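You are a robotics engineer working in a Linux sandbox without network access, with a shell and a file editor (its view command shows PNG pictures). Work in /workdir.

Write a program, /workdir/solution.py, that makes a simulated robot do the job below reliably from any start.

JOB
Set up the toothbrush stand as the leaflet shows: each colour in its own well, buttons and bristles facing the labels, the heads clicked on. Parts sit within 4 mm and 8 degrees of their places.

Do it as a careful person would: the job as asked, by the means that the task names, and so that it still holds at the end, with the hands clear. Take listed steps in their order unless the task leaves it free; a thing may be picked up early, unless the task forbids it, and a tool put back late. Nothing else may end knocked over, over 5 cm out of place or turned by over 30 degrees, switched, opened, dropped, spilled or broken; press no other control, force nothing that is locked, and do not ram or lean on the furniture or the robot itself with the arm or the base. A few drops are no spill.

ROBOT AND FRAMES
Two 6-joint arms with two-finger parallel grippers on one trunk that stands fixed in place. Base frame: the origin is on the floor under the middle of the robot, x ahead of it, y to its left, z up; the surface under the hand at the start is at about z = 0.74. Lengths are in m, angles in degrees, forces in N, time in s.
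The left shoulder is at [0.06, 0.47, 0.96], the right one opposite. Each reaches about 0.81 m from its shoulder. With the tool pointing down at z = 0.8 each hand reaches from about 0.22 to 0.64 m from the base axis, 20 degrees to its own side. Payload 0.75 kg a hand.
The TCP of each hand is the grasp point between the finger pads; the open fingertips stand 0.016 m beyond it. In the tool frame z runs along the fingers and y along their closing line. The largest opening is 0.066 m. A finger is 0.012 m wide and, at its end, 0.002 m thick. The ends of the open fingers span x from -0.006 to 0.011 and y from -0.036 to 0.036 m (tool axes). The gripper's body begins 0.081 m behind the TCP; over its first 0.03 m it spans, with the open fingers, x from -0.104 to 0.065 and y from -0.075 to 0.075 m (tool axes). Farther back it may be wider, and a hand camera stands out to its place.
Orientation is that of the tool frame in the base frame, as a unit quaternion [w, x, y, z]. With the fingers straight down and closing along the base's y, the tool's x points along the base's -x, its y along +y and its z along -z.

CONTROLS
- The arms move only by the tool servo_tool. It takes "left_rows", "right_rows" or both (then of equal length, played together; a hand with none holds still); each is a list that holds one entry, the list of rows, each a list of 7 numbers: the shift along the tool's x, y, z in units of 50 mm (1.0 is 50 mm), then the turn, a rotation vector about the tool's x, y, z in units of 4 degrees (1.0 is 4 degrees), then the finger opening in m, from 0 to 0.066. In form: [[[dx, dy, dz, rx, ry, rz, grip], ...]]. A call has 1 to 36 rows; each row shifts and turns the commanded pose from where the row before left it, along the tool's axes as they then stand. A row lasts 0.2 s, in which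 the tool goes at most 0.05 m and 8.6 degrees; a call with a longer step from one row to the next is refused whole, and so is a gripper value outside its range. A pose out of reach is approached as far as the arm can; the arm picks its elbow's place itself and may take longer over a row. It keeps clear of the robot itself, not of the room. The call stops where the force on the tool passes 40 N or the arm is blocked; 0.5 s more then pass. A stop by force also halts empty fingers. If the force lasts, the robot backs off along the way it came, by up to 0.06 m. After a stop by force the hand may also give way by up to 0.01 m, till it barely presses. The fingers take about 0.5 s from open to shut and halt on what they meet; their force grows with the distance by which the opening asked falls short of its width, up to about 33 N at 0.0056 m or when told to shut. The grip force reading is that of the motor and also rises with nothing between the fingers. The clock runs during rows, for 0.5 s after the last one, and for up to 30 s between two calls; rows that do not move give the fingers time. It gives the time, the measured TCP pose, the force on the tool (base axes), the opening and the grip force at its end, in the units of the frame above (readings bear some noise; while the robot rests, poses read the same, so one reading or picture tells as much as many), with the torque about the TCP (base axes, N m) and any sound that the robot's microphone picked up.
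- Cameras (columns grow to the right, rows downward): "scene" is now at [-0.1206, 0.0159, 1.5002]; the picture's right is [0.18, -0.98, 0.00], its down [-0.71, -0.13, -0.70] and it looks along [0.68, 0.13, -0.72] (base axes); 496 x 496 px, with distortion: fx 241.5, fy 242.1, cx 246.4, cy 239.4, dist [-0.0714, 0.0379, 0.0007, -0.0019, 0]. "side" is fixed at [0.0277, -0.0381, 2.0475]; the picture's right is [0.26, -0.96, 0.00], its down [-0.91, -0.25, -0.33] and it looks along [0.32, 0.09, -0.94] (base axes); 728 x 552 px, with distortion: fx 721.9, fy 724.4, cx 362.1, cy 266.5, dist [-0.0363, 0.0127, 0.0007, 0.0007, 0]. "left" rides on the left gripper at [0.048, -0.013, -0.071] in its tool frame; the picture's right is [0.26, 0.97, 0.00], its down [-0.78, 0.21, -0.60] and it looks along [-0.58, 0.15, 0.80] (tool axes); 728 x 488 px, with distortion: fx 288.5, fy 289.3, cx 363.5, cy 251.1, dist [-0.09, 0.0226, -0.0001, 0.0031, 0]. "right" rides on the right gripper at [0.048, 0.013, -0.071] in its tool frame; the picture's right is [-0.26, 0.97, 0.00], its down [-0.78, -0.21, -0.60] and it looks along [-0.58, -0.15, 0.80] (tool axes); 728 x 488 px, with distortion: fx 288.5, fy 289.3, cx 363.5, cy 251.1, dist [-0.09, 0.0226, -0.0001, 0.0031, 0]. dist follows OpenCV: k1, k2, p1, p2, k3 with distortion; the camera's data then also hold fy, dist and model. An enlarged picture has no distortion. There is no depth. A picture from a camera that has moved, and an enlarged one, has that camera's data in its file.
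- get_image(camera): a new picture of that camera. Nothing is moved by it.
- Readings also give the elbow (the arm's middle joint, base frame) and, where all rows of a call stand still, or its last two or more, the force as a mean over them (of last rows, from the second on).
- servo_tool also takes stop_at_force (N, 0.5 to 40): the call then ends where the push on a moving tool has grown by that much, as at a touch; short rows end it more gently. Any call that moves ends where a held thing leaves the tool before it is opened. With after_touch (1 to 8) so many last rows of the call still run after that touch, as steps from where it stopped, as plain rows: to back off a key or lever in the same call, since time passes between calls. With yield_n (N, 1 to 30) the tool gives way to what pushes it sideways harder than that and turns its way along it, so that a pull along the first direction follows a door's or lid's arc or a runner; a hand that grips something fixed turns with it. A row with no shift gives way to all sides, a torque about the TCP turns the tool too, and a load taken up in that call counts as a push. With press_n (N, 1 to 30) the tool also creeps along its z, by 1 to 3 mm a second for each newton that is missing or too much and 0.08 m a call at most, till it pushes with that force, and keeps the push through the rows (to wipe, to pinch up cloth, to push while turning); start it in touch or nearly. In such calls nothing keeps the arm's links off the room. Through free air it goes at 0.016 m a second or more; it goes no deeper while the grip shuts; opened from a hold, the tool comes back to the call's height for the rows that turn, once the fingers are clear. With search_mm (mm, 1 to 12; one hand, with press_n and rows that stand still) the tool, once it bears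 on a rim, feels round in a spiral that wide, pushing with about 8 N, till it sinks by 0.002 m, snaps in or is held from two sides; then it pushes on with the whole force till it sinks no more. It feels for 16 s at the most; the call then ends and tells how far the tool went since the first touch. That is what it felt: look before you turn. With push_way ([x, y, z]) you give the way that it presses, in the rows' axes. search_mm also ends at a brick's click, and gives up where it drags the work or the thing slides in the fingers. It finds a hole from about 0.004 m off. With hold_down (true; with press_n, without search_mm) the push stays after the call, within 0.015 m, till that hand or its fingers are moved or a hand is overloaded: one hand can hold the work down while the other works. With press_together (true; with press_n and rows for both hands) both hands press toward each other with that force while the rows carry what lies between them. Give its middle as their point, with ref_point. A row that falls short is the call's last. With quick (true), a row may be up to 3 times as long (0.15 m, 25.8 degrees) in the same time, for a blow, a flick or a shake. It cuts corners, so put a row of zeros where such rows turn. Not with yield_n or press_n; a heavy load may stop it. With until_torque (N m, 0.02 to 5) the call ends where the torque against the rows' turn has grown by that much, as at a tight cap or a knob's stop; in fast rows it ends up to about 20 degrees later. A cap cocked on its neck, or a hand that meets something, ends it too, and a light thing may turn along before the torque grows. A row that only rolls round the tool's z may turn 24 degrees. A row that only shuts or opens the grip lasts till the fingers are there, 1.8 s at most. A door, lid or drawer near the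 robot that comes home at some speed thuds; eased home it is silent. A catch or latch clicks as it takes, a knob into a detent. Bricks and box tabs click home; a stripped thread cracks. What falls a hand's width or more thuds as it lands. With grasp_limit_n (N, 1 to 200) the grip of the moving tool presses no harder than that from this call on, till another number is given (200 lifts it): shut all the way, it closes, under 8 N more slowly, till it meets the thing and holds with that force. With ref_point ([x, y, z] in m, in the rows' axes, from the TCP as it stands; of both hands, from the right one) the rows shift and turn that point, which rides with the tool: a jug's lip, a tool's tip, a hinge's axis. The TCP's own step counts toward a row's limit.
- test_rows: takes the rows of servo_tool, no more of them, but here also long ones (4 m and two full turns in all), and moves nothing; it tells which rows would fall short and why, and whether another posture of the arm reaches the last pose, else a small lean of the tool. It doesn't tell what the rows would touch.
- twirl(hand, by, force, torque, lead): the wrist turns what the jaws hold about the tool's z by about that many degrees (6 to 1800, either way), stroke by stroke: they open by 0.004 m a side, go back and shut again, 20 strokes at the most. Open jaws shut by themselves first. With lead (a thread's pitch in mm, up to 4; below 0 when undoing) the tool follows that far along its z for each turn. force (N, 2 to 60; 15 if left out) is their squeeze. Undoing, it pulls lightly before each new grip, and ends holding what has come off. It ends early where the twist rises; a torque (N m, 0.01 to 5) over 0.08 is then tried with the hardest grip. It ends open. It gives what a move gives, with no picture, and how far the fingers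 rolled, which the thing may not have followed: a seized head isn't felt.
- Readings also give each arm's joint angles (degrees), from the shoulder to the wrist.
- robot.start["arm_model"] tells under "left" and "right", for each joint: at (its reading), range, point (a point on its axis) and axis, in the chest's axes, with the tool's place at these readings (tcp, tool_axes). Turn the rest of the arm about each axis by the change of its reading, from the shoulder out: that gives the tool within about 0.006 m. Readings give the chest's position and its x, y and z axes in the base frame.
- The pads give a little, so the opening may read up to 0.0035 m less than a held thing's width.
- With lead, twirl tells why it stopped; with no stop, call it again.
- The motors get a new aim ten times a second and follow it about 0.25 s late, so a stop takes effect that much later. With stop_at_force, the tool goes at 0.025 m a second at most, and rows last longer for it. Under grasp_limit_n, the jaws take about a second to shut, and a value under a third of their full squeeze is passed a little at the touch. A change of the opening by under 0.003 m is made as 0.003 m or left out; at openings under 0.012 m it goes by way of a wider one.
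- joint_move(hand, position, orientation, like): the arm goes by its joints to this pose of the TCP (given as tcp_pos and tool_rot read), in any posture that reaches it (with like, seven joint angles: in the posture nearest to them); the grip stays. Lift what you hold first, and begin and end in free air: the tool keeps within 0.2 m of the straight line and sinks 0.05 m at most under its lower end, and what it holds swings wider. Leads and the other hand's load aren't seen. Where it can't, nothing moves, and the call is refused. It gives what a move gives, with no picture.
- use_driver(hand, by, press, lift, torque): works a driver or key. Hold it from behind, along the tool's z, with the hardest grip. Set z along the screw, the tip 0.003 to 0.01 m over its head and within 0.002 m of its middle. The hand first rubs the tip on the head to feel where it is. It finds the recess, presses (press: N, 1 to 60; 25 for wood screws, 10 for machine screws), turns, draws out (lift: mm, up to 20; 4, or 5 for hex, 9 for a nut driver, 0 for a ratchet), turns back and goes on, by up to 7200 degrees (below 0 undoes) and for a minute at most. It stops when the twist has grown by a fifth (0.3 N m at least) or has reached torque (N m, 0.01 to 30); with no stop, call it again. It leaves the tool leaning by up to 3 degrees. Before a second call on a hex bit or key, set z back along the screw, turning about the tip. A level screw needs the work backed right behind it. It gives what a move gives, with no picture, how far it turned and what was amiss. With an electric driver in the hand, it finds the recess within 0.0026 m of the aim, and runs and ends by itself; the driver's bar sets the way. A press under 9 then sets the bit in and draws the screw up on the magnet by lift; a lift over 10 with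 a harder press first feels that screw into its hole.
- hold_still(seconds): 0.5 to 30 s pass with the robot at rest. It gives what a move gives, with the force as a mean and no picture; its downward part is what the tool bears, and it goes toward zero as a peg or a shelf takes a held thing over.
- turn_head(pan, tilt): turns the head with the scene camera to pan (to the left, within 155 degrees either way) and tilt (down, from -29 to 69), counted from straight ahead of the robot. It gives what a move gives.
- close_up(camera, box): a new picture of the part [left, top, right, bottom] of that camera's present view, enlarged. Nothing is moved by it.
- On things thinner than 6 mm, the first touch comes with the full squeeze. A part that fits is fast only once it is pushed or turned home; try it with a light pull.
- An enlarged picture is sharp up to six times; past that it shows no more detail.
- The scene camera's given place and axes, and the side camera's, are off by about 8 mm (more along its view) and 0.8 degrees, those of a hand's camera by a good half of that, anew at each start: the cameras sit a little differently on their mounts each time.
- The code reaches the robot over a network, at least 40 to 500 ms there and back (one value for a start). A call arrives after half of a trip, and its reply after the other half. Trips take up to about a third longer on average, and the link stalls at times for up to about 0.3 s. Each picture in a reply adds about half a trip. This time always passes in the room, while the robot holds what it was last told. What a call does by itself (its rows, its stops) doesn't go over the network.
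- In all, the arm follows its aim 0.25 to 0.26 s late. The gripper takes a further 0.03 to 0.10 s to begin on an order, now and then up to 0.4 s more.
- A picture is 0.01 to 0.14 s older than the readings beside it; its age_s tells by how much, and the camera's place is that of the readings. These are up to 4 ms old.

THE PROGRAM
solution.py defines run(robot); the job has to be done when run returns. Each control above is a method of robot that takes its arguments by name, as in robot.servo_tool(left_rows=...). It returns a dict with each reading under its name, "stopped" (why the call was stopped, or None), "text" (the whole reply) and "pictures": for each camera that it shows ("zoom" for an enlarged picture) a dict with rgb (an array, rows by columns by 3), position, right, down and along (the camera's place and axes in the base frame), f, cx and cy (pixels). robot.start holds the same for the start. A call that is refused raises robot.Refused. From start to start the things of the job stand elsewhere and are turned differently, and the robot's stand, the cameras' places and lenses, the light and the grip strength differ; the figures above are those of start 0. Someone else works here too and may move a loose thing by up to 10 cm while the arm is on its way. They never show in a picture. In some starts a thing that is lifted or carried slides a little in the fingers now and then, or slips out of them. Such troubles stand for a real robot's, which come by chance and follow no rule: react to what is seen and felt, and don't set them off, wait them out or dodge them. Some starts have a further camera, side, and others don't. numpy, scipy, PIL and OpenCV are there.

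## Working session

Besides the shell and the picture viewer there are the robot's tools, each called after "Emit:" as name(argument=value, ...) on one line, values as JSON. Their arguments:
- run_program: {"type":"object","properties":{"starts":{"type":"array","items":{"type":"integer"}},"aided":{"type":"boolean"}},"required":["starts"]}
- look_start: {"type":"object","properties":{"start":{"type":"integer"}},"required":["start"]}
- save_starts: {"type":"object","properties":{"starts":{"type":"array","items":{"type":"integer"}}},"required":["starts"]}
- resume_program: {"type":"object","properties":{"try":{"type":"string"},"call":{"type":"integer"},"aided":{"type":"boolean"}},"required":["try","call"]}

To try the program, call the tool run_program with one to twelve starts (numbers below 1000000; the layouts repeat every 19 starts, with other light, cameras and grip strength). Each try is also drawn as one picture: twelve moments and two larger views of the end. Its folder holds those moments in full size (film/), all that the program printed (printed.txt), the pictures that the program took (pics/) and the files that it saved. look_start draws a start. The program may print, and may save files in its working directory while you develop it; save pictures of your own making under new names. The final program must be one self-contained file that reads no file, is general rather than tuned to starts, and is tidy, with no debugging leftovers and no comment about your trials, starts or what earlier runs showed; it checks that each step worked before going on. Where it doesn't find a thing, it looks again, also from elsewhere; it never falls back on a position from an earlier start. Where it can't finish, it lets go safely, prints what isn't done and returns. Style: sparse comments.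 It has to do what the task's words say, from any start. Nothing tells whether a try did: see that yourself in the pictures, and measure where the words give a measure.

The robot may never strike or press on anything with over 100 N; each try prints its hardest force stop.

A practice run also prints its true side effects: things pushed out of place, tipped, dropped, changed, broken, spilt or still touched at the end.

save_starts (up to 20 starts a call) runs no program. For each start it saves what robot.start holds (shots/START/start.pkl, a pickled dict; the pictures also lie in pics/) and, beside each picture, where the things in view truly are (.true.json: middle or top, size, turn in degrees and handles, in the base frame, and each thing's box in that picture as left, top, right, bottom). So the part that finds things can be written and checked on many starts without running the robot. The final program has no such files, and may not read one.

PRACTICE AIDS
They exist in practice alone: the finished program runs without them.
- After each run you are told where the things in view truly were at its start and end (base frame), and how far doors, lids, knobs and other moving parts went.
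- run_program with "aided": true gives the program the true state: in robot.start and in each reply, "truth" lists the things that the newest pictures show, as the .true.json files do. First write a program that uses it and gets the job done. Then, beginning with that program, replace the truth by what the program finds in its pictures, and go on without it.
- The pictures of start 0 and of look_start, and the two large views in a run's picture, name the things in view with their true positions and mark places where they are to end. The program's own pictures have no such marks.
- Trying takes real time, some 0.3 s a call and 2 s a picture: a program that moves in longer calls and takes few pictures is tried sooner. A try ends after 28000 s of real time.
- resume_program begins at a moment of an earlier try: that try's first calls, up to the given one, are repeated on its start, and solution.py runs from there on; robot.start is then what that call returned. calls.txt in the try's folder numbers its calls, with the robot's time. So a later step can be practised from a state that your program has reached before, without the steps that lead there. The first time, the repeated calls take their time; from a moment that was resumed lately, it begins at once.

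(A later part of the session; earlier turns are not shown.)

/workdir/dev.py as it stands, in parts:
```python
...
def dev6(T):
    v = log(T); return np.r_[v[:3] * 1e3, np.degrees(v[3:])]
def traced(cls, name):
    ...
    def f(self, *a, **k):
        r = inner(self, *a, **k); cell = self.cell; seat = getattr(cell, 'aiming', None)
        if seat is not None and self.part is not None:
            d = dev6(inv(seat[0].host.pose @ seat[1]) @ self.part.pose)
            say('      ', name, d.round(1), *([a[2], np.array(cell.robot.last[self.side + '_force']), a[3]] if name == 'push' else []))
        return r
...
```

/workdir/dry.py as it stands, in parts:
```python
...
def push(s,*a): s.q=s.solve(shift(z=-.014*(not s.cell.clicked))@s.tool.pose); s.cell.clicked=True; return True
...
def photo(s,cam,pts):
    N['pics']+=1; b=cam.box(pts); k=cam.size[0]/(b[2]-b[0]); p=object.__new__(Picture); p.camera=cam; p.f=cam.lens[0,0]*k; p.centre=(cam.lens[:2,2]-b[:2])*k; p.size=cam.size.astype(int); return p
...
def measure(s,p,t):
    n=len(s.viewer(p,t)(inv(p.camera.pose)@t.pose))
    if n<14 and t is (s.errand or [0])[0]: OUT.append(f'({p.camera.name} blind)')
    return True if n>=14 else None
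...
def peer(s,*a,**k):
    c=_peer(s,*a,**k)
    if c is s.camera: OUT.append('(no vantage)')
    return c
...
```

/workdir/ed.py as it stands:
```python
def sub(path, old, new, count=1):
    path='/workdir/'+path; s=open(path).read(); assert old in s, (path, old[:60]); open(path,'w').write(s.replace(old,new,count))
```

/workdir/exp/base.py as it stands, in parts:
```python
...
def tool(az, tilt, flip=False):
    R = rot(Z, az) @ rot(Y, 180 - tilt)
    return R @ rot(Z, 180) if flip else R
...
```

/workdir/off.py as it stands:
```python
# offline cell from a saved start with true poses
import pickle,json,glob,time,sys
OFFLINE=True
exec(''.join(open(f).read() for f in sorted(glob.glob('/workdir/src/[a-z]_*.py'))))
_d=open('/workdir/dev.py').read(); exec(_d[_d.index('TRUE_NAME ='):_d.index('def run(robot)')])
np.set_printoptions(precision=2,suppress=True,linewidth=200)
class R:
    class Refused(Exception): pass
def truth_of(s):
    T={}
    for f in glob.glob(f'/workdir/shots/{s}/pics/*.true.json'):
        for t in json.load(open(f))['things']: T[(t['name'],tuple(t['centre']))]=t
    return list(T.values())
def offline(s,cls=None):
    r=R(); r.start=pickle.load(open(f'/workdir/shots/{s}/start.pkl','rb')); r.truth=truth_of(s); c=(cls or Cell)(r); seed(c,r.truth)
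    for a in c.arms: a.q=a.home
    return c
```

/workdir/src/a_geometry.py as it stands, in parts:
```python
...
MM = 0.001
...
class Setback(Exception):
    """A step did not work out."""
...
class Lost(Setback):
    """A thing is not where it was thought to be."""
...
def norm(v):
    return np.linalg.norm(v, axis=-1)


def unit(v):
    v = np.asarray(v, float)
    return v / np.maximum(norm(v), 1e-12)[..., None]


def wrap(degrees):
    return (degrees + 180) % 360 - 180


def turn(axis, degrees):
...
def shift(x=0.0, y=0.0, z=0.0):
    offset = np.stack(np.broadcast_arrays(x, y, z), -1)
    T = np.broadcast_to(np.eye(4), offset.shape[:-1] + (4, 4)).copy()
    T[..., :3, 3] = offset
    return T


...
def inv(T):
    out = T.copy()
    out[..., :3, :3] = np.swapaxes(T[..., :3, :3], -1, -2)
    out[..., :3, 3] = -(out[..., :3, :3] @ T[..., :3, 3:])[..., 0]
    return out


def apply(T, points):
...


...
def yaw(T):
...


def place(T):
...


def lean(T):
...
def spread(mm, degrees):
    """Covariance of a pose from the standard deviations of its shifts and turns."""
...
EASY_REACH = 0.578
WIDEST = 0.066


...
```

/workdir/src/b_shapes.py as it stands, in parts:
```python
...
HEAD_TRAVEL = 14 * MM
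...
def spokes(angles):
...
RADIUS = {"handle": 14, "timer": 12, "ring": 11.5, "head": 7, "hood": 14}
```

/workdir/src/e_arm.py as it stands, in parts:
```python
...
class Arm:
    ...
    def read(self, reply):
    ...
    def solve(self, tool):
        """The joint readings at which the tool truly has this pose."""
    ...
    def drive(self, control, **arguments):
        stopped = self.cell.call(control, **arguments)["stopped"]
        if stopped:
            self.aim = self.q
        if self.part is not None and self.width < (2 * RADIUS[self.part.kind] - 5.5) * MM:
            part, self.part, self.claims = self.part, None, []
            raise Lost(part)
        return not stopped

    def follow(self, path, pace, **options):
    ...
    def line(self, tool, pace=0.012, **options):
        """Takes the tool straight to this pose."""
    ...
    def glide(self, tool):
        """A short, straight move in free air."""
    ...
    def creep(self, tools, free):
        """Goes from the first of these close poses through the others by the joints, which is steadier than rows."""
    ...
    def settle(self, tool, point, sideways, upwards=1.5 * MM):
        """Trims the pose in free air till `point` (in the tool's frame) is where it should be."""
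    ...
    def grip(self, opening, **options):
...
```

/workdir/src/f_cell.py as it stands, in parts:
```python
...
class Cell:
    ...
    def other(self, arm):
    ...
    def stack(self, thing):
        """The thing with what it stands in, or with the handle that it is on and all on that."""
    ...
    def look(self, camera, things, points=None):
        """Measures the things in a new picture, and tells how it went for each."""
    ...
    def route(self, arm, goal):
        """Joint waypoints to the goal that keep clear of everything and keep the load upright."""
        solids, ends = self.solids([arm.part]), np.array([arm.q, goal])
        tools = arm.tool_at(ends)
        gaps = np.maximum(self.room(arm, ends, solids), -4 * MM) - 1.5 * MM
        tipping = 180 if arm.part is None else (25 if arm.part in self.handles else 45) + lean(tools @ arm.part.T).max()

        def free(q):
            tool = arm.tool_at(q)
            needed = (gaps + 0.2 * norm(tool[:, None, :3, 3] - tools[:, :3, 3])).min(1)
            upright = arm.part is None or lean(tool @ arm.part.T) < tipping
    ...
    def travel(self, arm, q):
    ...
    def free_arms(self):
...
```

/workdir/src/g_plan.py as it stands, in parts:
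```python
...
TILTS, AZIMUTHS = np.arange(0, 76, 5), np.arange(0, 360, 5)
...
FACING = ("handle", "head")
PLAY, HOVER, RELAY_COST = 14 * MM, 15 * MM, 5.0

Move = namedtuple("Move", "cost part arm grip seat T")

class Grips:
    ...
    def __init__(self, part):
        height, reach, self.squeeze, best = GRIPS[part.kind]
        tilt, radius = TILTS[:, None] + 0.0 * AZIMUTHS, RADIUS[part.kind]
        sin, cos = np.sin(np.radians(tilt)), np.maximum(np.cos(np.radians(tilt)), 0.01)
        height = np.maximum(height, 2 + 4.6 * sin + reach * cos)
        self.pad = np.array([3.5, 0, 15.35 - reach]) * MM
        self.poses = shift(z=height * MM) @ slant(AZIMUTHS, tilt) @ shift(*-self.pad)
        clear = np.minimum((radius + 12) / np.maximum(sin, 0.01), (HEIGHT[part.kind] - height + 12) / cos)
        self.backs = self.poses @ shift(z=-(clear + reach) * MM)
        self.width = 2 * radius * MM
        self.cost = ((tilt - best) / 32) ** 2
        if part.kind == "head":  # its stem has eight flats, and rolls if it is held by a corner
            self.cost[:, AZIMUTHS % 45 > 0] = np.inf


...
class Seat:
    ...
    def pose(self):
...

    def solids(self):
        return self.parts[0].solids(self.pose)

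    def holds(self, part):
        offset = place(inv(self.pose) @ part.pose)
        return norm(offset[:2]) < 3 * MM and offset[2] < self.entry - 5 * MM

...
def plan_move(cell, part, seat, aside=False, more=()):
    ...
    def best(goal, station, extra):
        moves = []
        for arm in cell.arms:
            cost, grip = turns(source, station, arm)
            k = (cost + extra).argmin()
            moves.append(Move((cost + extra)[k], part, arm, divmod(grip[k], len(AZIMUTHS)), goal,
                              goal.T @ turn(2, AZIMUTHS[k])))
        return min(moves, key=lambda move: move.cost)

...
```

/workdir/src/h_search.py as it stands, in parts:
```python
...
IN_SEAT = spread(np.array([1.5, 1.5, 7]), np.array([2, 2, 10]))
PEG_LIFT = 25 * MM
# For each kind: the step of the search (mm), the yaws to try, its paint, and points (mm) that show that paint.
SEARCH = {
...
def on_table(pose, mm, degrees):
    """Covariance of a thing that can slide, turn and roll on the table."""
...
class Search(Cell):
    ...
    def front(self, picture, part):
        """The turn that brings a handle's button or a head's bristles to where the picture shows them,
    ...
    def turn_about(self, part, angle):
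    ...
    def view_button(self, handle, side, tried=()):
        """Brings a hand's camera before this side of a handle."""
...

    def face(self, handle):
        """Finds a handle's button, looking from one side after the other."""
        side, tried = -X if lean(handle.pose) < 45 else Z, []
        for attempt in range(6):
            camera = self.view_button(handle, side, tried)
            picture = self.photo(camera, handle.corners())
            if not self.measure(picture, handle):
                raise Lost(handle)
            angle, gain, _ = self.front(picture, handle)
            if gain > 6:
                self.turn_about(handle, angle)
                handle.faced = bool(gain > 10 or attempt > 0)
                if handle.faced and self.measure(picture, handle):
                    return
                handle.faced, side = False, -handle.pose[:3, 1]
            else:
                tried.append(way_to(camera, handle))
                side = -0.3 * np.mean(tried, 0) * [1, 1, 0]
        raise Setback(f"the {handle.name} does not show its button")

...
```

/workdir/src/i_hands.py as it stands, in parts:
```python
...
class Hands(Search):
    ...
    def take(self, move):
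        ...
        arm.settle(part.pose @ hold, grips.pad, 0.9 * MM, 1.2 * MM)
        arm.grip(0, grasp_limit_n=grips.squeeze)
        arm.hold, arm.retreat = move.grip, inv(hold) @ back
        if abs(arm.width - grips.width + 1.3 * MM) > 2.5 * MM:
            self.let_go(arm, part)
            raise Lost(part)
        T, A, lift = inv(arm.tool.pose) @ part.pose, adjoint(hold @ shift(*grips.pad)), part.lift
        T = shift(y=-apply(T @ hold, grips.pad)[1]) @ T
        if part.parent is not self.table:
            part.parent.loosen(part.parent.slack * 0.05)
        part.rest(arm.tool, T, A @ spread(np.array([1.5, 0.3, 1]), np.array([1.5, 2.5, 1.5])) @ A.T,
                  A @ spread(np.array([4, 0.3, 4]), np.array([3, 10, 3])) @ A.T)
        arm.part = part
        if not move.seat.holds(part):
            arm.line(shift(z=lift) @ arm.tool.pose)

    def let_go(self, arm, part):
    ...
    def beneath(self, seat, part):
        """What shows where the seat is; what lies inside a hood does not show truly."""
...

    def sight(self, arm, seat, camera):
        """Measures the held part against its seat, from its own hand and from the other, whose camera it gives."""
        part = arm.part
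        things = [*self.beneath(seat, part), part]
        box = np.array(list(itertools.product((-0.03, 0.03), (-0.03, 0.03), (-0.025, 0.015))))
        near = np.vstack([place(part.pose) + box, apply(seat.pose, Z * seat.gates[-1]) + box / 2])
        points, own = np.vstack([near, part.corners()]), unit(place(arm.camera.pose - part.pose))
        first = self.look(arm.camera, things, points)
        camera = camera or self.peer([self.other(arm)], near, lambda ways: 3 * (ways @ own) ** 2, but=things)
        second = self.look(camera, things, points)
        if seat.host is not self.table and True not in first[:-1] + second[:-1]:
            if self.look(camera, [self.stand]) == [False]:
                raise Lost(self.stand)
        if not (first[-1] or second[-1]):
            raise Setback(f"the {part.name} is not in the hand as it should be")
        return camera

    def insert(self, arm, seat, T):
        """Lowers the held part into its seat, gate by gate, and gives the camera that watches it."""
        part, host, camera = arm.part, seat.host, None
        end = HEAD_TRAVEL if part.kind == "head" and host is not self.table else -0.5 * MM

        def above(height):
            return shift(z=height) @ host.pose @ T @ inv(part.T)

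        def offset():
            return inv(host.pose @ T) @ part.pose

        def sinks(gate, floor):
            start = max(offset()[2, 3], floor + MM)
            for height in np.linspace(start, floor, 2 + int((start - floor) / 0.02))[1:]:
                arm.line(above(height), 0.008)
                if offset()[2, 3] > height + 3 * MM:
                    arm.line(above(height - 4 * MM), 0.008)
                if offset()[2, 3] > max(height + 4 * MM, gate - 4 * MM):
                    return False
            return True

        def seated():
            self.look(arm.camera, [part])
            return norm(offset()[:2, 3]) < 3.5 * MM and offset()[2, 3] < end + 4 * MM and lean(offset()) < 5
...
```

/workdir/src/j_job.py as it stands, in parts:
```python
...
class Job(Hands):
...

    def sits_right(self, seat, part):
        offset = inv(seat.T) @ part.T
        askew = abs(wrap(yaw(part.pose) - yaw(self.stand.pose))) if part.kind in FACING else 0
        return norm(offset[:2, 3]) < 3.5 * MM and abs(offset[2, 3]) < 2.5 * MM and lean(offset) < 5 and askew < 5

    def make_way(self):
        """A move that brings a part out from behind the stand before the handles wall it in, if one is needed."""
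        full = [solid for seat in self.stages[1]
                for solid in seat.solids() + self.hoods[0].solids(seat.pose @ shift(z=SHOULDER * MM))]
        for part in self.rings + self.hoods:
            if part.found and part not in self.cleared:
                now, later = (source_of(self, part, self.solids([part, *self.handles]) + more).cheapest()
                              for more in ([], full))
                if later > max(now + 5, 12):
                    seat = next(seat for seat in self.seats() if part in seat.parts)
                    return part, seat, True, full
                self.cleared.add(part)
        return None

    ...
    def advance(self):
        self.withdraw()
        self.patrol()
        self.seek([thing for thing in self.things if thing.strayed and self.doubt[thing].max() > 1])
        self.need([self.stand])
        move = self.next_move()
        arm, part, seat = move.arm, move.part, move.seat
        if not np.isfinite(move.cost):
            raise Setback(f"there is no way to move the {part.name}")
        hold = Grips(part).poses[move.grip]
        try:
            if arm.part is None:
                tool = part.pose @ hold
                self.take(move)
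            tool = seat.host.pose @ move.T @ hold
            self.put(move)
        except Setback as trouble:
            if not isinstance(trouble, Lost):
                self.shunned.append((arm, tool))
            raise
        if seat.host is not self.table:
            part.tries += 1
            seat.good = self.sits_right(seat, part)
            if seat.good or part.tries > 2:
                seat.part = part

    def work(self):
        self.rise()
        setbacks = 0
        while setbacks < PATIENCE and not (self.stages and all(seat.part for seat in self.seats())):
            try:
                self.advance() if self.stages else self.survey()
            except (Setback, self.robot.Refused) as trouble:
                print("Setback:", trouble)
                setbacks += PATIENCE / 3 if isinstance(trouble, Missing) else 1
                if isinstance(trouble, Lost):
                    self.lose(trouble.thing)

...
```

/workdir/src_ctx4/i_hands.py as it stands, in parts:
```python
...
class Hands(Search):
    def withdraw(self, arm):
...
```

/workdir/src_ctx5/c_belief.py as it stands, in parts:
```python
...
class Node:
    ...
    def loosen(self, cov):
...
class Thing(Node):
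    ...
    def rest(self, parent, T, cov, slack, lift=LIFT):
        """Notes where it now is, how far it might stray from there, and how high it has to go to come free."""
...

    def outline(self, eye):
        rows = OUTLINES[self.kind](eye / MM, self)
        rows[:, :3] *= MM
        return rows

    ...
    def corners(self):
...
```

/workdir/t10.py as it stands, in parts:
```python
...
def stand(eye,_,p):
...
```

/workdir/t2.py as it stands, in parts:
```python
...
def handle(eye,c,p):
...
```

```bash
cd /workdir && grep -h -A1 "front" runs/026_start2/log.txt | grep -v "^--" | head -50; grep -h "PUT" runs/026*/log.txt | grep -E "handle|head"; cat dry.py | head -80
```

```text
    front 4 head [-174.    15.    13.5]
    m 4 scene head: q0.97 s7 n101 d3.0 true[-6.3 -1.1 -0.  -0.7]
    front 4 head [-180.    17.8   15.3]
    m 4 scene head: q0.99 s5 n101 d1.9 true[-7.8 -1.9 -0.  -0.9]
    front 4 head [-180.    16.7   13.5]
    m 4 scene head: q0.99 s4 n101 d1.2 true[-7.7 -2.4 -0.  -0.8]
    front 38 pink handle [-72.   14.6  12.8]
    m 38 left pink handle: q0.93 s5 n172 d0.1 true[ 0.4  2.2 -0.  -0.5]
    front 39 pink handle [0. 5. 0.]
    width 0.0271
    front 46 blue handle [-72.  13.  13.]
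    m 46 left blue handle: q0.96 s4 n166 d0.1 true[-0.   2.3 -0.  -0.4]
    front 47 blue handle [48.   2.9  2.9]
    width 0.0271
    front 54 green handle [-66.   14.6  14.6]
    m 54 left green handle: q0.94 s4 n167 d0.0 true[ 0.3  1.4  0.  -0.5]
    front 56 green handle [ 0.  13.1  0. ]
    width 0.0267
    front 102 head [-6.  14.   0.3]
    width 0.0122
    front 110 head [0. 8. 0.]
    width 0.0122
    front 118 head [ 6.  13.6  0.2]
    width 0.0122
    front 126 head [0.  7.9 0. ]
    width 0.0122
    front 134 head [ 0.  15.5  0. ]
    width 0.0122
    front 142 head [12.   7.9  1. ]
    width 0.0122
  PUT pink handle [ 0.8  0.4 -0.  -0.   0.  -0.1] askew 77.7  true[ 3.4 -0.7 -0.  -0.1] 
  PUT pink handle [-0.2 -0.2  0.4 -0.  -0.  -0.2] askew -0.2  true[ 1.5 -2.4  0.5  2.7] 
  PUT green handle [ 0.6  0.1  0.  -0.   0.  -0.1] askew 33.0  true[ 3.4 -0.9  0.  -0.1] 
  PUT green handle [ 0.1 -0.1  0.8 -0.2 -0.  -1.3] askew -1.3  true[ 0.9 -2.2  0.8  0.9] 
  PUT blue handle [-0.1  0.2  0.6 -0.1 -0.   0.7] askew 0.7  true[ 1.4 -2.3  0.6  0.9] 
  PUT head [ 0.2  0.1 -0.1  0.  -0.1  1.9] askew -0.6  true[-0.1 -2.4  0.  -0.4] click
  PUT head [-0.1  0.2  0.4  0.3  0.1  1.8] askew 0.2  true[ 0.  -3.2  0.7 -0.6] click
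  PUT head [ 0.3 -0.   0.   0.  -0.   0.5] askew 178.2  true[ 5.3 -1.8  0.   0.5] click
  PUT head [ 0.1  0.1 -0.2  0.   0.3 -2.1] askew 14.3  true[ 1.2 -2.4  0.1 -1.5] click
  PUT head [ 0.1  0.2 -0.1  0.3  0.2 -2.6] askew 13.2  true[ 1.3 -2.6  0.3 -1.5] 
  PUT head [ 0.1  0.3 -0.3 -0.   0.1 -2.3] askew 13.5  true[ 0.5 -3.4 -0.  -1.3] 
  PUT pink handle [-0.4 -0.   0.4  0.1 -0.3 -1.3] askew -1.3  true[-1.   1.2  0.4  2. ] 
  PUT blue handle [-0.5  0.1  0.5 -0.3 -0.4  2. ] askew 2.0  true[-0.9  1.4  0.4  0.6] 
  PUT green handle [-0.2 -0.   0.4 -0.3 -0.3  0. ] askew 0.0  true[-1.3  1.   0.3 -0.4] 
  PUT head [-0.4 -0.1  0.  -0.   0.   0.1] askew -51.7  true[-0.3  1.1  0.  -0.9] 
  PUT head [ 0.  -0.1  0.2 -0.4 -0.1  0.8] askew -0.9  true[-0.3  1.7  0.3 -0.2] click
  PUT head [ 0.  -0.3  0.  -0.   0.  -1.7] askew -53.4  true[-0.9  0.4  0.  -2.7] click
  PUT head [-0.1  0.1  0.2 -0.7 -0.3 -2.2] askew 1.2  true[-0.1  1.2  0.2 -1. ] click
  PUT head [ 0.3 -0.7  0.  -0.   0.  -0.8] askew -57.6  true[-0.4  0.3  0.  -1.8] click
  PUT head [-0.2 -0.2  0.1  0.3 -0.2  0.2] askew 0.1  true[ 0.7  1.4  0.2 -0.2] click
  PUT pink handle [-0.3  1.4 -0.8 -0.5 -0.2 -0.5] askew -0.5  true[-2.2  5.  -0.9 -0.1] 
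  PUT blue handle [-0.1  0.1  0.7 -0.   0.1  0.8] askew 0.8  true[-1.9  6.3  0.6  1.3] 
  PUT green handle [-0.4 -0.   0.7  0.1  0.1  0.2] askew 0.2  true[-1.3  5.8  0.7  0.7] 
  PUT pink handle [ 0.2 -0.1  0.3 -0.6 -0.4 -0.7] askew -0.7  true[-0.3  2.9  0.3  0.2] 
  PUT blue handle [-0.1  0.1  0.5 -0.1 -0.  -1.3] askew -1.3  true[0.  2.2 0.5 1.2] 
  PUT green handle [-0.2  0.   0.4 -0.1  0.   1.5] askew 1.5  true[-0.4  1.8  0.4  1. ] 
  PUT head [ 0.1  0.1  1.5  0.3 -0.6 -0.1] askew -0.6  true[-1.   1.8  1.6 -2.1] click
  PUT head [-0.4  0.1  0.2  0.7 -0.5  1.2] askew -0.2  true[-0.6  2.3  0.7 -1.7] click
  PUT head [-0.2  0.1  0.2  0.7 -0.6 -2.3] askew -1.6  true[-1.   2.1  0.6 -3.1] click
exec(open('off.py').read())
import traceback
N=dict(calls=0,pics=0); OUT=[]; GAP=[]
def send(self,aims,rest=1,**o):
    N['calls']+=1
    if len(aims):
        c=self.cell; qs=np.array(aims)
        if not getattr(c,'close',0): GAP.append(c.room(self,qs,c.solids([self.part])).min())
        self.q=self.aim=aims[-1]
    if self.opening>0: self.width=self.opening
    elif 'grasp_limit_n' in o: self.width=2*RADIUS[self.cell.errand[0].kind]*MM-.001
    return True
Arm.send=send; Arm.jump=lambda s,aim:send(s,[aim]); Arm.lead=lambda s,q:0*q; Arm.learn=lambda s,q:None
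def push(s,*a): s.q=s.solve(shift(z=-.014*(not s.cell.clicked))@s.tool.pose); s.cell.clicked=True; return True
Arm.push=push
_line=Arm.line
def line_(s,*a,**k):
    s.cell.close=1; r=_line(s,*a,**k); s.cell.close=0; return r
Arm.line=line_
_creep=Arm.creep
def creep_(s,*a,**k):
    s.cell.close=1; _creep(s,*a,**k); s.cell.close=0
Arm.creep=creep_
def photo(s,cam,pts):
    N['pics']+=1; b=cam.box(pts); k=cam.size[0]/(b[2]-b[0]); p=object.__new__(Picture); p.camera=cam; p.f=cam.lens[0,0]*k; p.centre=(cam.lens[:2,2]-b[:2])*k; p.size=cam.size.astype(int); return p
Cell.photo=photo
def measure(s,p,t):
    n=len(s.viewer(p,t)(inv(p.camera.pose)@t.pose))
    if n<14 and t is (s.errand or [0])[0]: OUT.append(f'({p.camera.name} blind)')
    return True if n>=14 else None
Cell.measure=measure
Search.front=lambda s,p,t:(0,15,0); Search.patrol=Search.calibrate=Search.comb=lambda *a:None
_put=Hands.put
def put(s,m):
    _put(s,m); OUT.append(f"{m.part.kind[:4]} {m.arm.side[0]} t{TILTS[m.grip[0]]} c{m.cost:.0f}"+(f' via{m.T[:2,3]}' if m.seat.host is s.table else ''))
Hands.put=put
_peer=Cell.peer
def peer(s,*a,**k):
    c=_peer(s,*a,**k)
    if c is s.camera: OUT.append('(no vantage)')
    return c
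Cell.peer=peer
_route=Cell.route
def route(s,arm,goal):
    try: return _route(s,arm,goal)
    except Setback:
        import inspect
        print('NOWAY',len(OUT),[f.function for f in inspect.stack()[1:5]],arm.side,arm.part and arm.part.name,arm.q.round(),goal.round(),'room',s.room(arm,np.array([arm.q,goal]),s.solids([arm.part]))*1e3,place(arm.tool_at(np.array([arm.q,goal])))); raise
Cell.route=route
for s in map(int,sys.argv[1:]):
    c=offline(s,Job); t0=time.time(); N.update(calls=0,pics=0); OUT.clear(); GAP.clear(); c.labels=np.eye(3)
    if not c.leaflet.known: c.leaflet.rest(c.table,shift(.78,.1,.74)@turn(2,-90),0,0)
    for h in c.heads: h.rest(c.block,inv(c.block.pose)@h.pose,0,IN_SEAT)
    for h in c.handles: h.faced=False
    for k,t in enumerate(c.rings):
        if not t.known: t.rest(c.table,shift(.3+.04*k,.6,.74),0,IN_SEAT)
    try: c.work(); c.finish()
    except Exception: print(traceback.format_exc()[-1200:])
    print(s,'|'.join(OUT),N,'gap',round(min(GAP)*1e3,1),'cpu',round(time.time()-t0),flush=True)
```

```bash
cd /workdir && rm -rf src_ctx6 && cp -r src src_ctx6 && cat > /tmp/p3.py <<'EOF'
from ed import sub
# ---- seats and moves carry a bearing instead of a pose on the host
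sub('src/g_plan.py', 'Move = namedtuple("Move", "cost part arm grip seat T")', 'Move = namedtuple("Move", "cost part arm grip seat bearing")')
sub('src/g_plan.py', '''    def solids(self):
        return self.parts[0].solids(self.pose)
''', '''    def goal(self, bearing):
        return self.pose @ turn(2, bearing - yaw(self.pose))

    def solids(self):
        return self.parts[0].solids(self.pose)
''')
sub('src/g_plan.py', '''                              goal.T @ turn(2, AZIMUTHS[k])))''', '''                              yaw(goal.pose) + AZIMUTHS[k]))''')
sub('src/j_job.py', "tool = seat.host.pose @ move.T @ hold", "tool = seat.goal(move.bearing) @ hold")
sub('src/j_job.py', "if seat.good or part.tries > 2:", 'if seat.good or part.tries > 2 or (part.kind == "head" and self.clicked):')
# ---- jostle
sub('src/c_belief.py', '''    def outline(self, eye):
''', '''    def jostle(self):
        """Allows for the little that a touch may have moved it."""
        self.loosen(self.slack * (0.08 if isinstance(self.parent, Thing) else 0.01))

    def outline(self, eye):
''')
sub('src/h_search.py', '''PEG_LIFT = 25 * MM
''', '''SEATED = spread(np.array([0.9, 0.9, 0.4]), np.array([0.6, 0.6, 6]))
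PEG_LIFT = 25 * MM
''')
sub('src/h_search.py', '''    def face(self, handle):
''', '''    def inspect(self, handle):
        """Measures a handle in its well from the side of its button."""
        self.withdraw()
        picture = self.photo(self.view_button(handle, -handle.pose[:3, 1]), handle.corners())
        seen = self.measure(picture, handle)
        angle, gain, lead = self.front(picture, handle)
        if seen and gain > 6 and lead > (2.5 if abs(angle) < 20 else 7):
            self.turn_about(handle, angle)
            self.measure(picture, handle)
        return seen

    def face(self, handle):
''')
s = open('src/i_hands.py').read()
a, b = s.index('    def sight(self'), len(s)
s = s[:a] + '''    def sight(self, arm, seat, camera):
        """Measures the held part against its seat, from its own hand and from the other, whose camera it gives."""
        part = arm.part
        things = [*self.beneath(seat, part), part]
        box = np.array(list(itertools.product((-0.03, 0.03), (-0.03, 0.03), (-0.025, 0.015))))
        near = np.vstack([place(part.pose) + box, apply(seat.pose, Z * seat.gates[-1]) + box / 2])
        points, own = np.vstack([near, part.corners()]), unit(place(arm.camera.pose - part.pose))
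        picture = self.photo(arm.camera, points)
        first = [self.measure(picture, thing) for thing in things]
        camera = camera or self.peer([self.other(arm)], near, lambda ways: 3 * (ways @ own) ** 2, but=things)
        second = self.look(camera, things, points)
        if seat.host is not self.table and True not in first[:-1] + second[:-1]:
            if self.look(camera, [self.stand]) == [False]:
                raise Lost(self.stand)
        if not (self.measure(picture, part) or first[-1] or second[-1]):
            raise Setback(f"the {part.name} is not in the hand as it should be")
        return camera

    def insert(self, arm, seat, bearing):
        """Lowers the held part into its seat, gate by gate, and gives the camera that watches it."""
        part, camera, aside, misses = arm.part, None, np.zeros(2), 0
        end = HEAD_TRAVEL if part.kind == "head" and seat.host is not self.table else -0.5 * MM

        def above(height):
            return shift(*aside, height) @ seat.goal(bearing) @ inv(part.T)

        def offset():
            return place(part.pose - seat.pose)

        def sinks(gate, floor):
            if offset()[2] > gate - 3 * MM and norm(offset()[:2] - aside) > 2 * MM:
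                return False
            start = max(offset()[2], floor + MM)
            for height in np.linspace(start, floor, 2 + int((start - floor) / 0.02))[1:]:
                arm.line(above(height), 0.008)
                if offset()[2] > height + 3 * MM:
                    arm.line(above(height - 4 * MM), 0.008)
                if offset()[2] > max(height + 4 * MM, gate - 4 * MM):
                    return False
            return True

        def seated():
            self.look(arm.camera, [part])
            return norm(offset()[:2]) < 3.5 * MM and offset()[2] < end + 4 * MM and lean(part.pose) < 5

        if seat.holds(part) and sinks(seat.entry, min(end, offset()[2])) and seated():
            return self.camera
        gates = list(seat.gates)
        while misses < 5:
            gate = gates[0]
            if offset()[2] < gate + 8 * MM and norm(offset()[:2]) < 0.02:
                arm.line(shift(z=gate + HOVER - offset()[2]) @ arm.tool.pose)
            if gate == seat.entry:
                self.travel(arm, arm.solve(above(gate + HOVER)))
                arm.claims = arm.solve(np.array([above(0), above(0) @ arm.retreat]))
            part.jostle()
            camera = self.sight(arm, seat, camera)
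            arm.glide(above(gate + 10 * MM))
            arm.creep(above(gate + np.linspace(10, 3, 4) * MM), True)
            arm.settle(above(gate + 3 * MM), place(part.T), 0.8 * MM, 2.5 * MM)
            arm.creep(above(np.arange(gate + 3 * MM, max(gate - 6 * MM, end), -2 * MM)), False)
            if len(gates) > 1 and sinks(gate, gates[1] + HOVER):
                gates, aside = gates[1:], np.zeros(2)
            elif len(gates) == 1 and sinks(gate, end) and seated():
                return camera
            else:
                misses += 1
                aside = spokes([2.1 * misses])[0, :2] * MM * (misses > 1)
                seat.jostle()
        arm.line(shift(z=seat.entry + HOVER - offset()[2]) @ arm.tool.pose)
        raise Setback(f"the {part.name} does not go in")

    def click_on(self, arm, seat, bearing):
        """Presses the held head straight down, harder and harder, till it clicks."""
        part, trim = arm.part, np.zeros(6)

        def level():
            return shift(z=(part.pose - seat.pose)[2, 3]) @ seat.goal(bearing) @ inv(part.T)

        for force in (*range(3, 28, 3), 28, 30, 32):
            pushed = arm.push(level(), place(part.T), force, trim)
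            trim += 0.6 * (arm.solve(level()) - arm.q)
            if self.clicked or not pushed:
                break
        arm.push(level(), place(part.T), 0, 0)

    def put(self, move):
        """Puts the held part where the move says, lets go and measures how it sits."""
        arm, part, seat = move.arm, move.part, move.seat
        final, self.clicked = seat.host is not self.table, False
        bearing = yaw(self.stand.pose) if final and part.kind in FACING else move.bearing
        camera = self.insert(arm, seat, bearing)
        if final and part.kind == "head":
            self.click_on(arm, seat, bearing)
        held = inv(seat.pose) @ part.pose
        seat.jostle()
        if final:
            part.rest(seat.host, seat.T @ turn(2, yaw(held)), spread(np.array([0.4, 0.4, 0.5]), np.array([0.5, 0.5, 2])),
                      IN_SEAT, seat.entry + HOVER)
        else:
            T = seat.T @ shift(*held[:2, 3]) @ turn(2, yaw(held))
            part.rest(self.table, T, on_table(T, 2, 2), on_table(T, 6, 12))
        self.let_go(arm, part)
        things = [*self.beneath(seat, part), part]
        seen = self.look(arm.camera, things)[-1]
        if not ((self.inspect(part) if part.kind == "handle" else self.look(camera, things)[-1]) or seen):
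            raise Lost(part)
'''
open('src/i_hands.py', 'w').write(s)
sub('src/i_hands.py', '''        if part.parent is not self.table:
            part.parent.loosen(part.parent.slack * 0.05)
''', '''        if part.parent is not self.table:
            part.parent.loosen(part.parent.slack * 0.05)
''')
sub('src/g_plan.py', '''    def holds(self, part):
''', '''    def jostle(self):
        if isinstance(self.host, Thing):
            self.host.jostle()

    def holds(self, part):
''')
sub('src/c_belief.py', "self.slack * (0.08 if isinstance(self.parent, Thing) else 0.01)", "self.slack * (0.08 if isinstance(self.parent, Thing) else 0.01)")
sub('src/j_job.py', '''            if seat.good or part.tries > 2 or (part.kind == "head" and self.clicked):
                seat.part = part
''', '''            if seat.good or part.tries > 2 or (part.kind == "head" and self.clicked):
                seat.part = part
                self.settle_in(part)
''')
EOF
python3 /tmp/p3.py; cat ed.py; grep -n "move.T\|m.T\|seat, T\|aiming" dev.py dry.py
```

```text
def sub(path, old, new, count=1):
    path='/workdir/'+path; s=open(path).read(); assert old in s, (path, old[:60]); open(path,'w').write(s.replace(old,new,count))
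dev.py:60:        r = inner(self, *a, **k); cell = self.cell; seat = getattr(cell, 'aiming', None)
dev.py:83:def dev_insert(self, arm, seat, T):
dev.py:84:    self.aiming = seat, T; return _insert(self, arm, seat, T)
dev.py:88:    self.aiming = None; say(f'TAKE {move.part.name} {move.arm.side} tilt {TILTS[move.grip[0]]} cost {move.cost:.1f} call {self.robot.n} t {self.robot.time:.0f}', 'RELAY' * (move.seat.host is self.table)); _take(self, move); say('    width', move.arm.width)
dev.py:92:    _put(self, move); part = move.part; self.aiming = None
dev.py:93:    say('  PUT', part.name, dev6(inv(move.T) @ part.T), f'askew {wrap(yaw(part.pose) - yaw(self.stand.pose)):.1f}' * (part.kind in FACING), err(self, part), 'click' * (part.kind == 'head' and self.clicked))
dev.py:112:    robot, cell.robot, cell.aiming = cell.robot, None, None
dev.py:143:    T = min(c, key=lambda T: norm(T[:3, 3] - thing.pose[:3, 3]))
dry.py:35:    _put(s,m); OUT.append(f"{m.part.kind[:4]} {m.arm.side[0]} t{TILTS[m.grip[0]]} c{m.cost:.0f}"+(f' via{m.T[:2,3]}' if m.seat.host is s.table else ''))
```

```bash
cd /workdir && cat > /tmp/p4.py <<'EOF'
from ed import sub
s = open('src/j_job.py').read()
a, b = s.index('        try:\n            if arm.part is None:'), s.index('    def work(self):')
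s = s[:a] + '''        try:
            if arm.part is None:
                tool = part.pose @ hold
                self.take(move)
            tool = seat.goal(move.bearing) @ hold
            self.put(move)
        except Lost as lost:
            if lost.thing is not part or not self.fell_in(part, seat):
                raise
        except Setback:
            self.shunned.append((arm, tool))
            raise
        if seat.host is not self.table:
            self.judge(seat, part)
        if part.kind == "ring" and seat.part and seat.host.yaw_doubt() > 2.5:
            self.inspect(seat.host)
            self.judge(self.stages[1][self.handles.index(seat.host)], seat.host)

''' + s[b:]
a, b = s.index('    def sits_right(self'), s.index('    def make_way(self):')
s = s[:a] + '''    def judge(self, seat, part):
        """Counts the seat as filled if the part sits right in it, or if nothing more can be done about it."""
        offset = inv(seat.T) @ part.T
        askew = abs(wrap(yaw(part.pose) - yaw(self.stand.pose))) if part.kind in FACING else 0
        seat.good = norm(offset[:2, 3]) < 3.5 * MM and abs(offset[2, 3]) < 2.5 * MM and lean(offset) < 5 and askew < 5
        part.slack = SEATED if seat.good else IN_SEAT
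        part.tries += not seat.good
        seat.part = part if seat.good or part.tries > 2 or (part.kind == "head" and self.clicked) else None

''' + s[b:]
open('src/j_job.py', 'w').write(s)
sub('src/c_belief.py', '''    def outline(self, eye):
''', '''    def yaw_doubt(self):
        return np.degrees(np.sqrt(self.belief.P[self.slot, self.slot][5, 5]))

    def outline(self, eye):
''')
s = open('src/i_hands.py').read()
s += '''
    def fell_in(self, part, seat):
        """Looks whether a part that was lost over its seat has dropped into it."""
        if seat.host is self.table or norm(place(part.pose - seat.pose)[:2]) > 0.03:
            return False
        T = seat.T @ turn(2, yaw(part.pose) - yaw(seat.pose)) @ shift(z=HEAD_TRAVEL / 2 * (part.kind == "head"))
        part.rest(seat.host, T, IN_SEAT, IN_SEAT, seat.entry + HOVER)
        self.withdraw()
        if part.kind == "handle":
            return self.inspect(part)
        things = [*self.beneath(seat, part), part]
        return self.look(self.peer(self.free_arms(), part.corners(), but=things), things)[-1]
'''
open('src/i_hands.py', 'w').write(s)
sub('src/e_arm.py', '''            part, self.part, self.claims = self.part, None, []
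            raise Lost(part)
''', '''            part, self.part, self.claims = self.part, None, []
            self.grip(2 * RADIUS[part.kind] * MM + PLAY)
            raise Lost(part)
''')
sub('src/g_plan.py', "PLAY, HOVER, RELAY_COST = 14 * MM, 15 * MM, 5.0", "HOVER, RELAY_COST = 15 * MM, 5.0")
sub('src/a_geometry.py', "WIDEST = 0.066\n", "WIDEST, PLAY = 0.066, 0.014\n")
sub('src/g_plan.py', '''        sin, cos = np.sin(np.radians(tilt)), np.maximum''', '''        if part.parent.parent is None and lean(part.pose) > 45:
            reach = min(reach, radius - 4.5)
        sin, cos = np.sin(np.radians(tilt)), np.maximum''')
sub('src/f_cell.py', "solids, ends = self.solids([arm.part]), np.array([arm.q, goal])", "solids, ends = self.solids(self.stack(arm.part) if arm.part else ()), np.array([arm.q, goal])")
sub('dev.py', "d = dev6(inv(seat[0].host.pose @ seat[1]) @ self.part.pose)", "d = dev6(inv(seat[0].goal(seat[1])) @ self.part.pose)")
sub('dev.py', "dev6(inv(move.T) @ part.T)", "dev6(inv(move.seat.goal(move.bearing)) @ part.pose)")
sub('dry.py', "m.T[:2,3]", "m.seat.T[:2,3]")
EOF
python3 /tmp/p4.py && ./build.sh dev.py && (OMP_NUM_THREADS=1 timeout 560 python3 dry.py 0 1 2 3 4 5 6 7 8 9 > /tmp/dryA.txt 2>&1 & OMP_NUM_THREADS=1 timeout 560 python3 dry.py 10 11 12 13 14 15 16 17 18 > /tmp/dryB.txt 2>&1; wait); cat /tmp/dryA.txt /tmp/dryB.txt | cut -c1-700
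```

```text
2159 solution.py
Done.
0 time r t25 c0|hand l t20 c0|hand l t20 c0|hand l t20 c0|ring l t15 c0|ring l t15 c0|ring l t15 c0|head l t30 c0|head r t45 c1|head r t35 c1|hood r t35 c0|hood l t40 c1|hood r t75 c5 {'calls': 451, 'pics': 108} gap 10.8 cpu 41
not in truth leaflet
Done.
1 time r t30 c0|hand l t20 c0|hand l t15 c0|hand l t15 c0|ring l t15 c0|ring l t0 c0|ring l t15 c0|head l t25 c1|head l t35 c0|head r t40 c1|hood l t30 c0|hood r t60 c3|hood r t35 c5 via[0.28 0.14]|hood l t30 c0 {'calls': 477, 'pics': 116} gap 10.1 cpu 56
not in truth leaflet
Done.
2 time r t20 c5 via[ 0.32 -0.1 ]|time l t20 c0|hand l t35 c1|hand l t20 c0|hand l t45 c2|ring l t20 c0|ring l t15 c0|ring l t10 c0|head r t25 c6 via[ 0.28 -0.14]|head l t30 c0|head r t30 c6 via[ 0.32 -0.1 ]|head l t30 c0|head r t30 c6 via[ 0.28 -0.14]|head l t35 c0|hood l t30 c0|hood l t30 c0|hood r t30 c5 via[ 0.36 -0.14]|hood l t35 c0 {'calls': 569, 'pics': 142} gap 10.7 cpu 41
Done.
3 time l t20 c0|hand l t15 c0|hand l t15 c0|hand l t15 c0|ring l t15 c0|ring l t15 c0|ring l t15 c0|head l t25 c1|head l t15 c4|head l t35 c6 via[0.52 0.42]|head l t30 c0|hood l t30 c0|hood l t30 c0|hood r t25 c5 via[ 0.48 -0.06]|hood l t35 c0 {'calls': 499, 'pics': 122} gap 10.7 cpu 45
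not in truth leaflet
Done.
4 time r t25 c0|hand l t20 c0|hand l t20 c0|hand l t15 c0|ring l t15 c0|ring l t20 c0|ring l t25 c0|head l t30 c1|head l t40 c4|head r t45 c1|hood l t30 c0|hood r t35 c5 via[0.36 0.14]|hood l t35 c0|hood r t50 c1 {'calls': 473, 'pics': 114} gap 10.8 cpu 32
not in truth leaflet
NOWAY 10 ['<genexpr>', 'travel', 'withdraw', 'advance'] left None [ -65.   62.   49.   22.  103. -147.] [ 13. -29. 117.   1.  47.  -2.] room [16.6 32. ] [[0.32 0.07 0.79]
 [0.4  0.55 1.12]]
Done.
5 time l t25 c0|hood l t40 c5 via[ 0.28 -0.18]|hand l t15 c0|hand l t15 c0|hand l t15 c0|ring l t15 c0|ring l t15 c0|ring l t15 c0|head l t55 c3|head l t40 c6 via[0.32 0.1 ]|head l t30 c0|head r t40 c6 via[ 0.28 -0.06]|head l t25 c0|hood l t35 c0|hood l t50 c2|hood r t30 c5 via[ 0.44 -0.02]|hood l t30 c0 {'calls': 548, 'pics': 136} gap 10.3 cpu 58
not in truth leaflet
Done.
6 time l t25 c0|hand l t20 c0|hand l t20 c0|hand l t15 c0|ring l t15 c0|ring l t15 c0|ring l t15 c0|head l t20 c1|head l t30 c1|head l t30 c0|hood l t30 c0|hood l t25 c0|hood r t60 c2 {'calls': 451, 'pics': 108} gap 9.4 cpu 24
not in truth leaflet
Done.
7 time l t30 c0|hand l t25 c0|hand l t20 c0|hand l t15 c0|ring l t15 c0|ring l t20 c0|ring l t30 c1|head l t40 c3|head r t35 c6 via[0.32 0.14]|head l t30 c0|head r t35 c6 via[0.36 0.14]|head l t40 c0|hood l t40 c1|hood l t35 c0|hood l t30 c0 {'calls': 495, 'pics': 120} gap 10.8 cpu 27
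not in truth leaflet
NOWAY 8 ['<genexpr>', 'travel', 'withdraw', 'advance'] right None [ 51.  37.  96. -27.  73. 145.] [-13. -29. 117.  -1.  47.   2.] room [14.88 32.  ] [[ 0.36 -0.24  0.8 ]
 [ 0.4  -0.55  1.12]]
Done.
8 time r t30 c0|hand l t65 c4|hand l t35 c0|hand l t25 c0|ring r t50 c3|ring l t35 c1|ring l t25 c0|head r t35 c9 via[ 0.36 -0.26]|head r t55 c3|head r t45 c3|head r t45 c1|hood r t60 c2|hood l t50 c1|hood l t35 c0 {'calls': 472, 'pics': 113} gap 10.8 cpu 42
Done.
9 time l t25 c0|hood l t40 c5 via[ 0.28 -0.18]|hand l t20 c0|hand l t15 c0|hand l t15 c0|ring l t25 c0|ring l t15 c0|ring l t15 c0|head r t25 c6 via[0.28 0.06]|head l t30 c0|head r t30 c6 via[0.28 0.1 ]|head l t35 c0|head r t25 c6 via[0.28 0.1 ]|head l t35 c0|hood l t35 c0|hood l t25 c0|hood l t30 c0 {'calls': 543, 'pics': 134} gap 10.7 cpu 30
Done.
10 time r t45 c1|hand l t20 c0|hand l t15 c0|hand l t20 c0|ring l t15 c0|ring l t15 c0|ring l t15 c0|head l t30 c0|head l t30 c0|head l t50 c2|hood l t35 c0|hood l t35 c0|hood l t45 c0 {'calls': 453, 'pics': 109} gap 10.8 cpu 30
not in truth leaflet
Done.
11 time l t25 c0|hand l t15 c0|hand l t20 c0|hand l t15 c0|ring l t15 c0|ring l t10 c0|ring l t15 c0|head l t30 c0|head r t50 c2|head r t35 c1|hood l t35 c0|hood l t30 c0|hood r t60 c3 {'calls': 449, 'pics': 107} gap 10.0 cpu 47
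Done.
12 time l t20 c0|hand l t20 c0|hand l t15 c0|hand l t15 c0|ring l t15 c0|ring l t15 c0|ring l t15 c0|head l t55 c3|head l t30 c1|head r t20 c6 via[ 0.4 -0.3]|head r t50 c0|hood l t35 c0|hood l t50 c2|hood r t50 c1 {'calls': 477, 'pics': 116} gap 10.8 cpu 29
not in truth leaflet
Done.
13 time l t30 c0|hand l t20 c0|hand l t15 c0|hand l t20 c0|ring l t15 c0|ring l t15 c0|ring l t25 c0|head l t25 c0|head l t25 c0|head l t30 c1|hood l t35 c0|hood l t30 c0|hood r t30 c5 via[ 0.44 -0.02]|hood l t30 c0 {'calls': 473, 'pics': 114} gap 10.6 cpu 38
not in truth leaflet
Done.
14 time r t30 c0|hand l t15 c0|hand l t15 c0|hand l t15 c0|ring l t15 c0|ring r t45 c1|ring l t15 c0|head l t30 c6 via[0.52 0.46]|head l t35 c0|head r t40 c5|head r t40 c1|hood l t25 c0|hood l t30 c0|hood l t30 c0 {'calls': 469, 'pics': 112} gap 10.8 cpu 37
not in truth leaflet
Done.
15 time r t45 c1|hand l t20 c0|hand l t30 c1|hand l t20 c0|ring l t15 c0|(right blind)|ring l t30 c0|ring l t10 c0|head l t25 c1|head l t30 c0|head l t30 c0|hood l t30 c0|hood l t55 c3|hood r t30 c5 via[ 0.48 -0.06]|hood l t35 c0 {'calls': 475, 'pics': 115} gap 10.3 cpu 38
Done.
16 time l t25 c0|hand l t20 c5 via[0.28 0.1 ]|hand r t20 c0|hand l t20 c5 via[0.28 0.1 ]|hand r t20 c0|hand l t55 c3|ring l t15 c5 via[0.36 0.06]|ring r t15 c0|ring l t50 c5|ring l t40 c1|head r t40 c3|head r t35 c3|head r t40 c4|hood r t35 c0|hood r t50 c1|hood l t50 c1 {'calls': 529, 'pics': 128} gap 9.9 cpu 35
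not in truth leaflet
Done.
17 time l t25 c0|hand l t15 c0|hand l t15 c0|hand l t15 c0|ring l t15 c0|ring l t10 c0|ring l t15 c0|head l t30 c0|head l t30 c0|head l t30 c0|hood l t25 c0|hood l t25 c0|hood l t40 c0 {'calls': 451, 'pics': 108} gap 10.8 cpu 54
not in truth leaflet
Done.
18 time r t25 c0|hand l t20 c0|hand l t15 c0|hand l t20 c0|ring l t15 c0|ring l t15 c0|ring l t15 c0|head r t35 c2|head l t55 c4|head r t30 c1|hood l t30 c0|hood l t30 c0|hood l t25 c0 {'calls': 451, 'pics': 108} gap 10.8 cpu 45
```

```bash
cd /workdir
df -h /workdir | tail -1; du -sh runs; du -sh runs/026_start2
```

```text
/dev/vda        252G  2.8G   79G   4% /
1.2G	runs
96M	runs/026_start2
```

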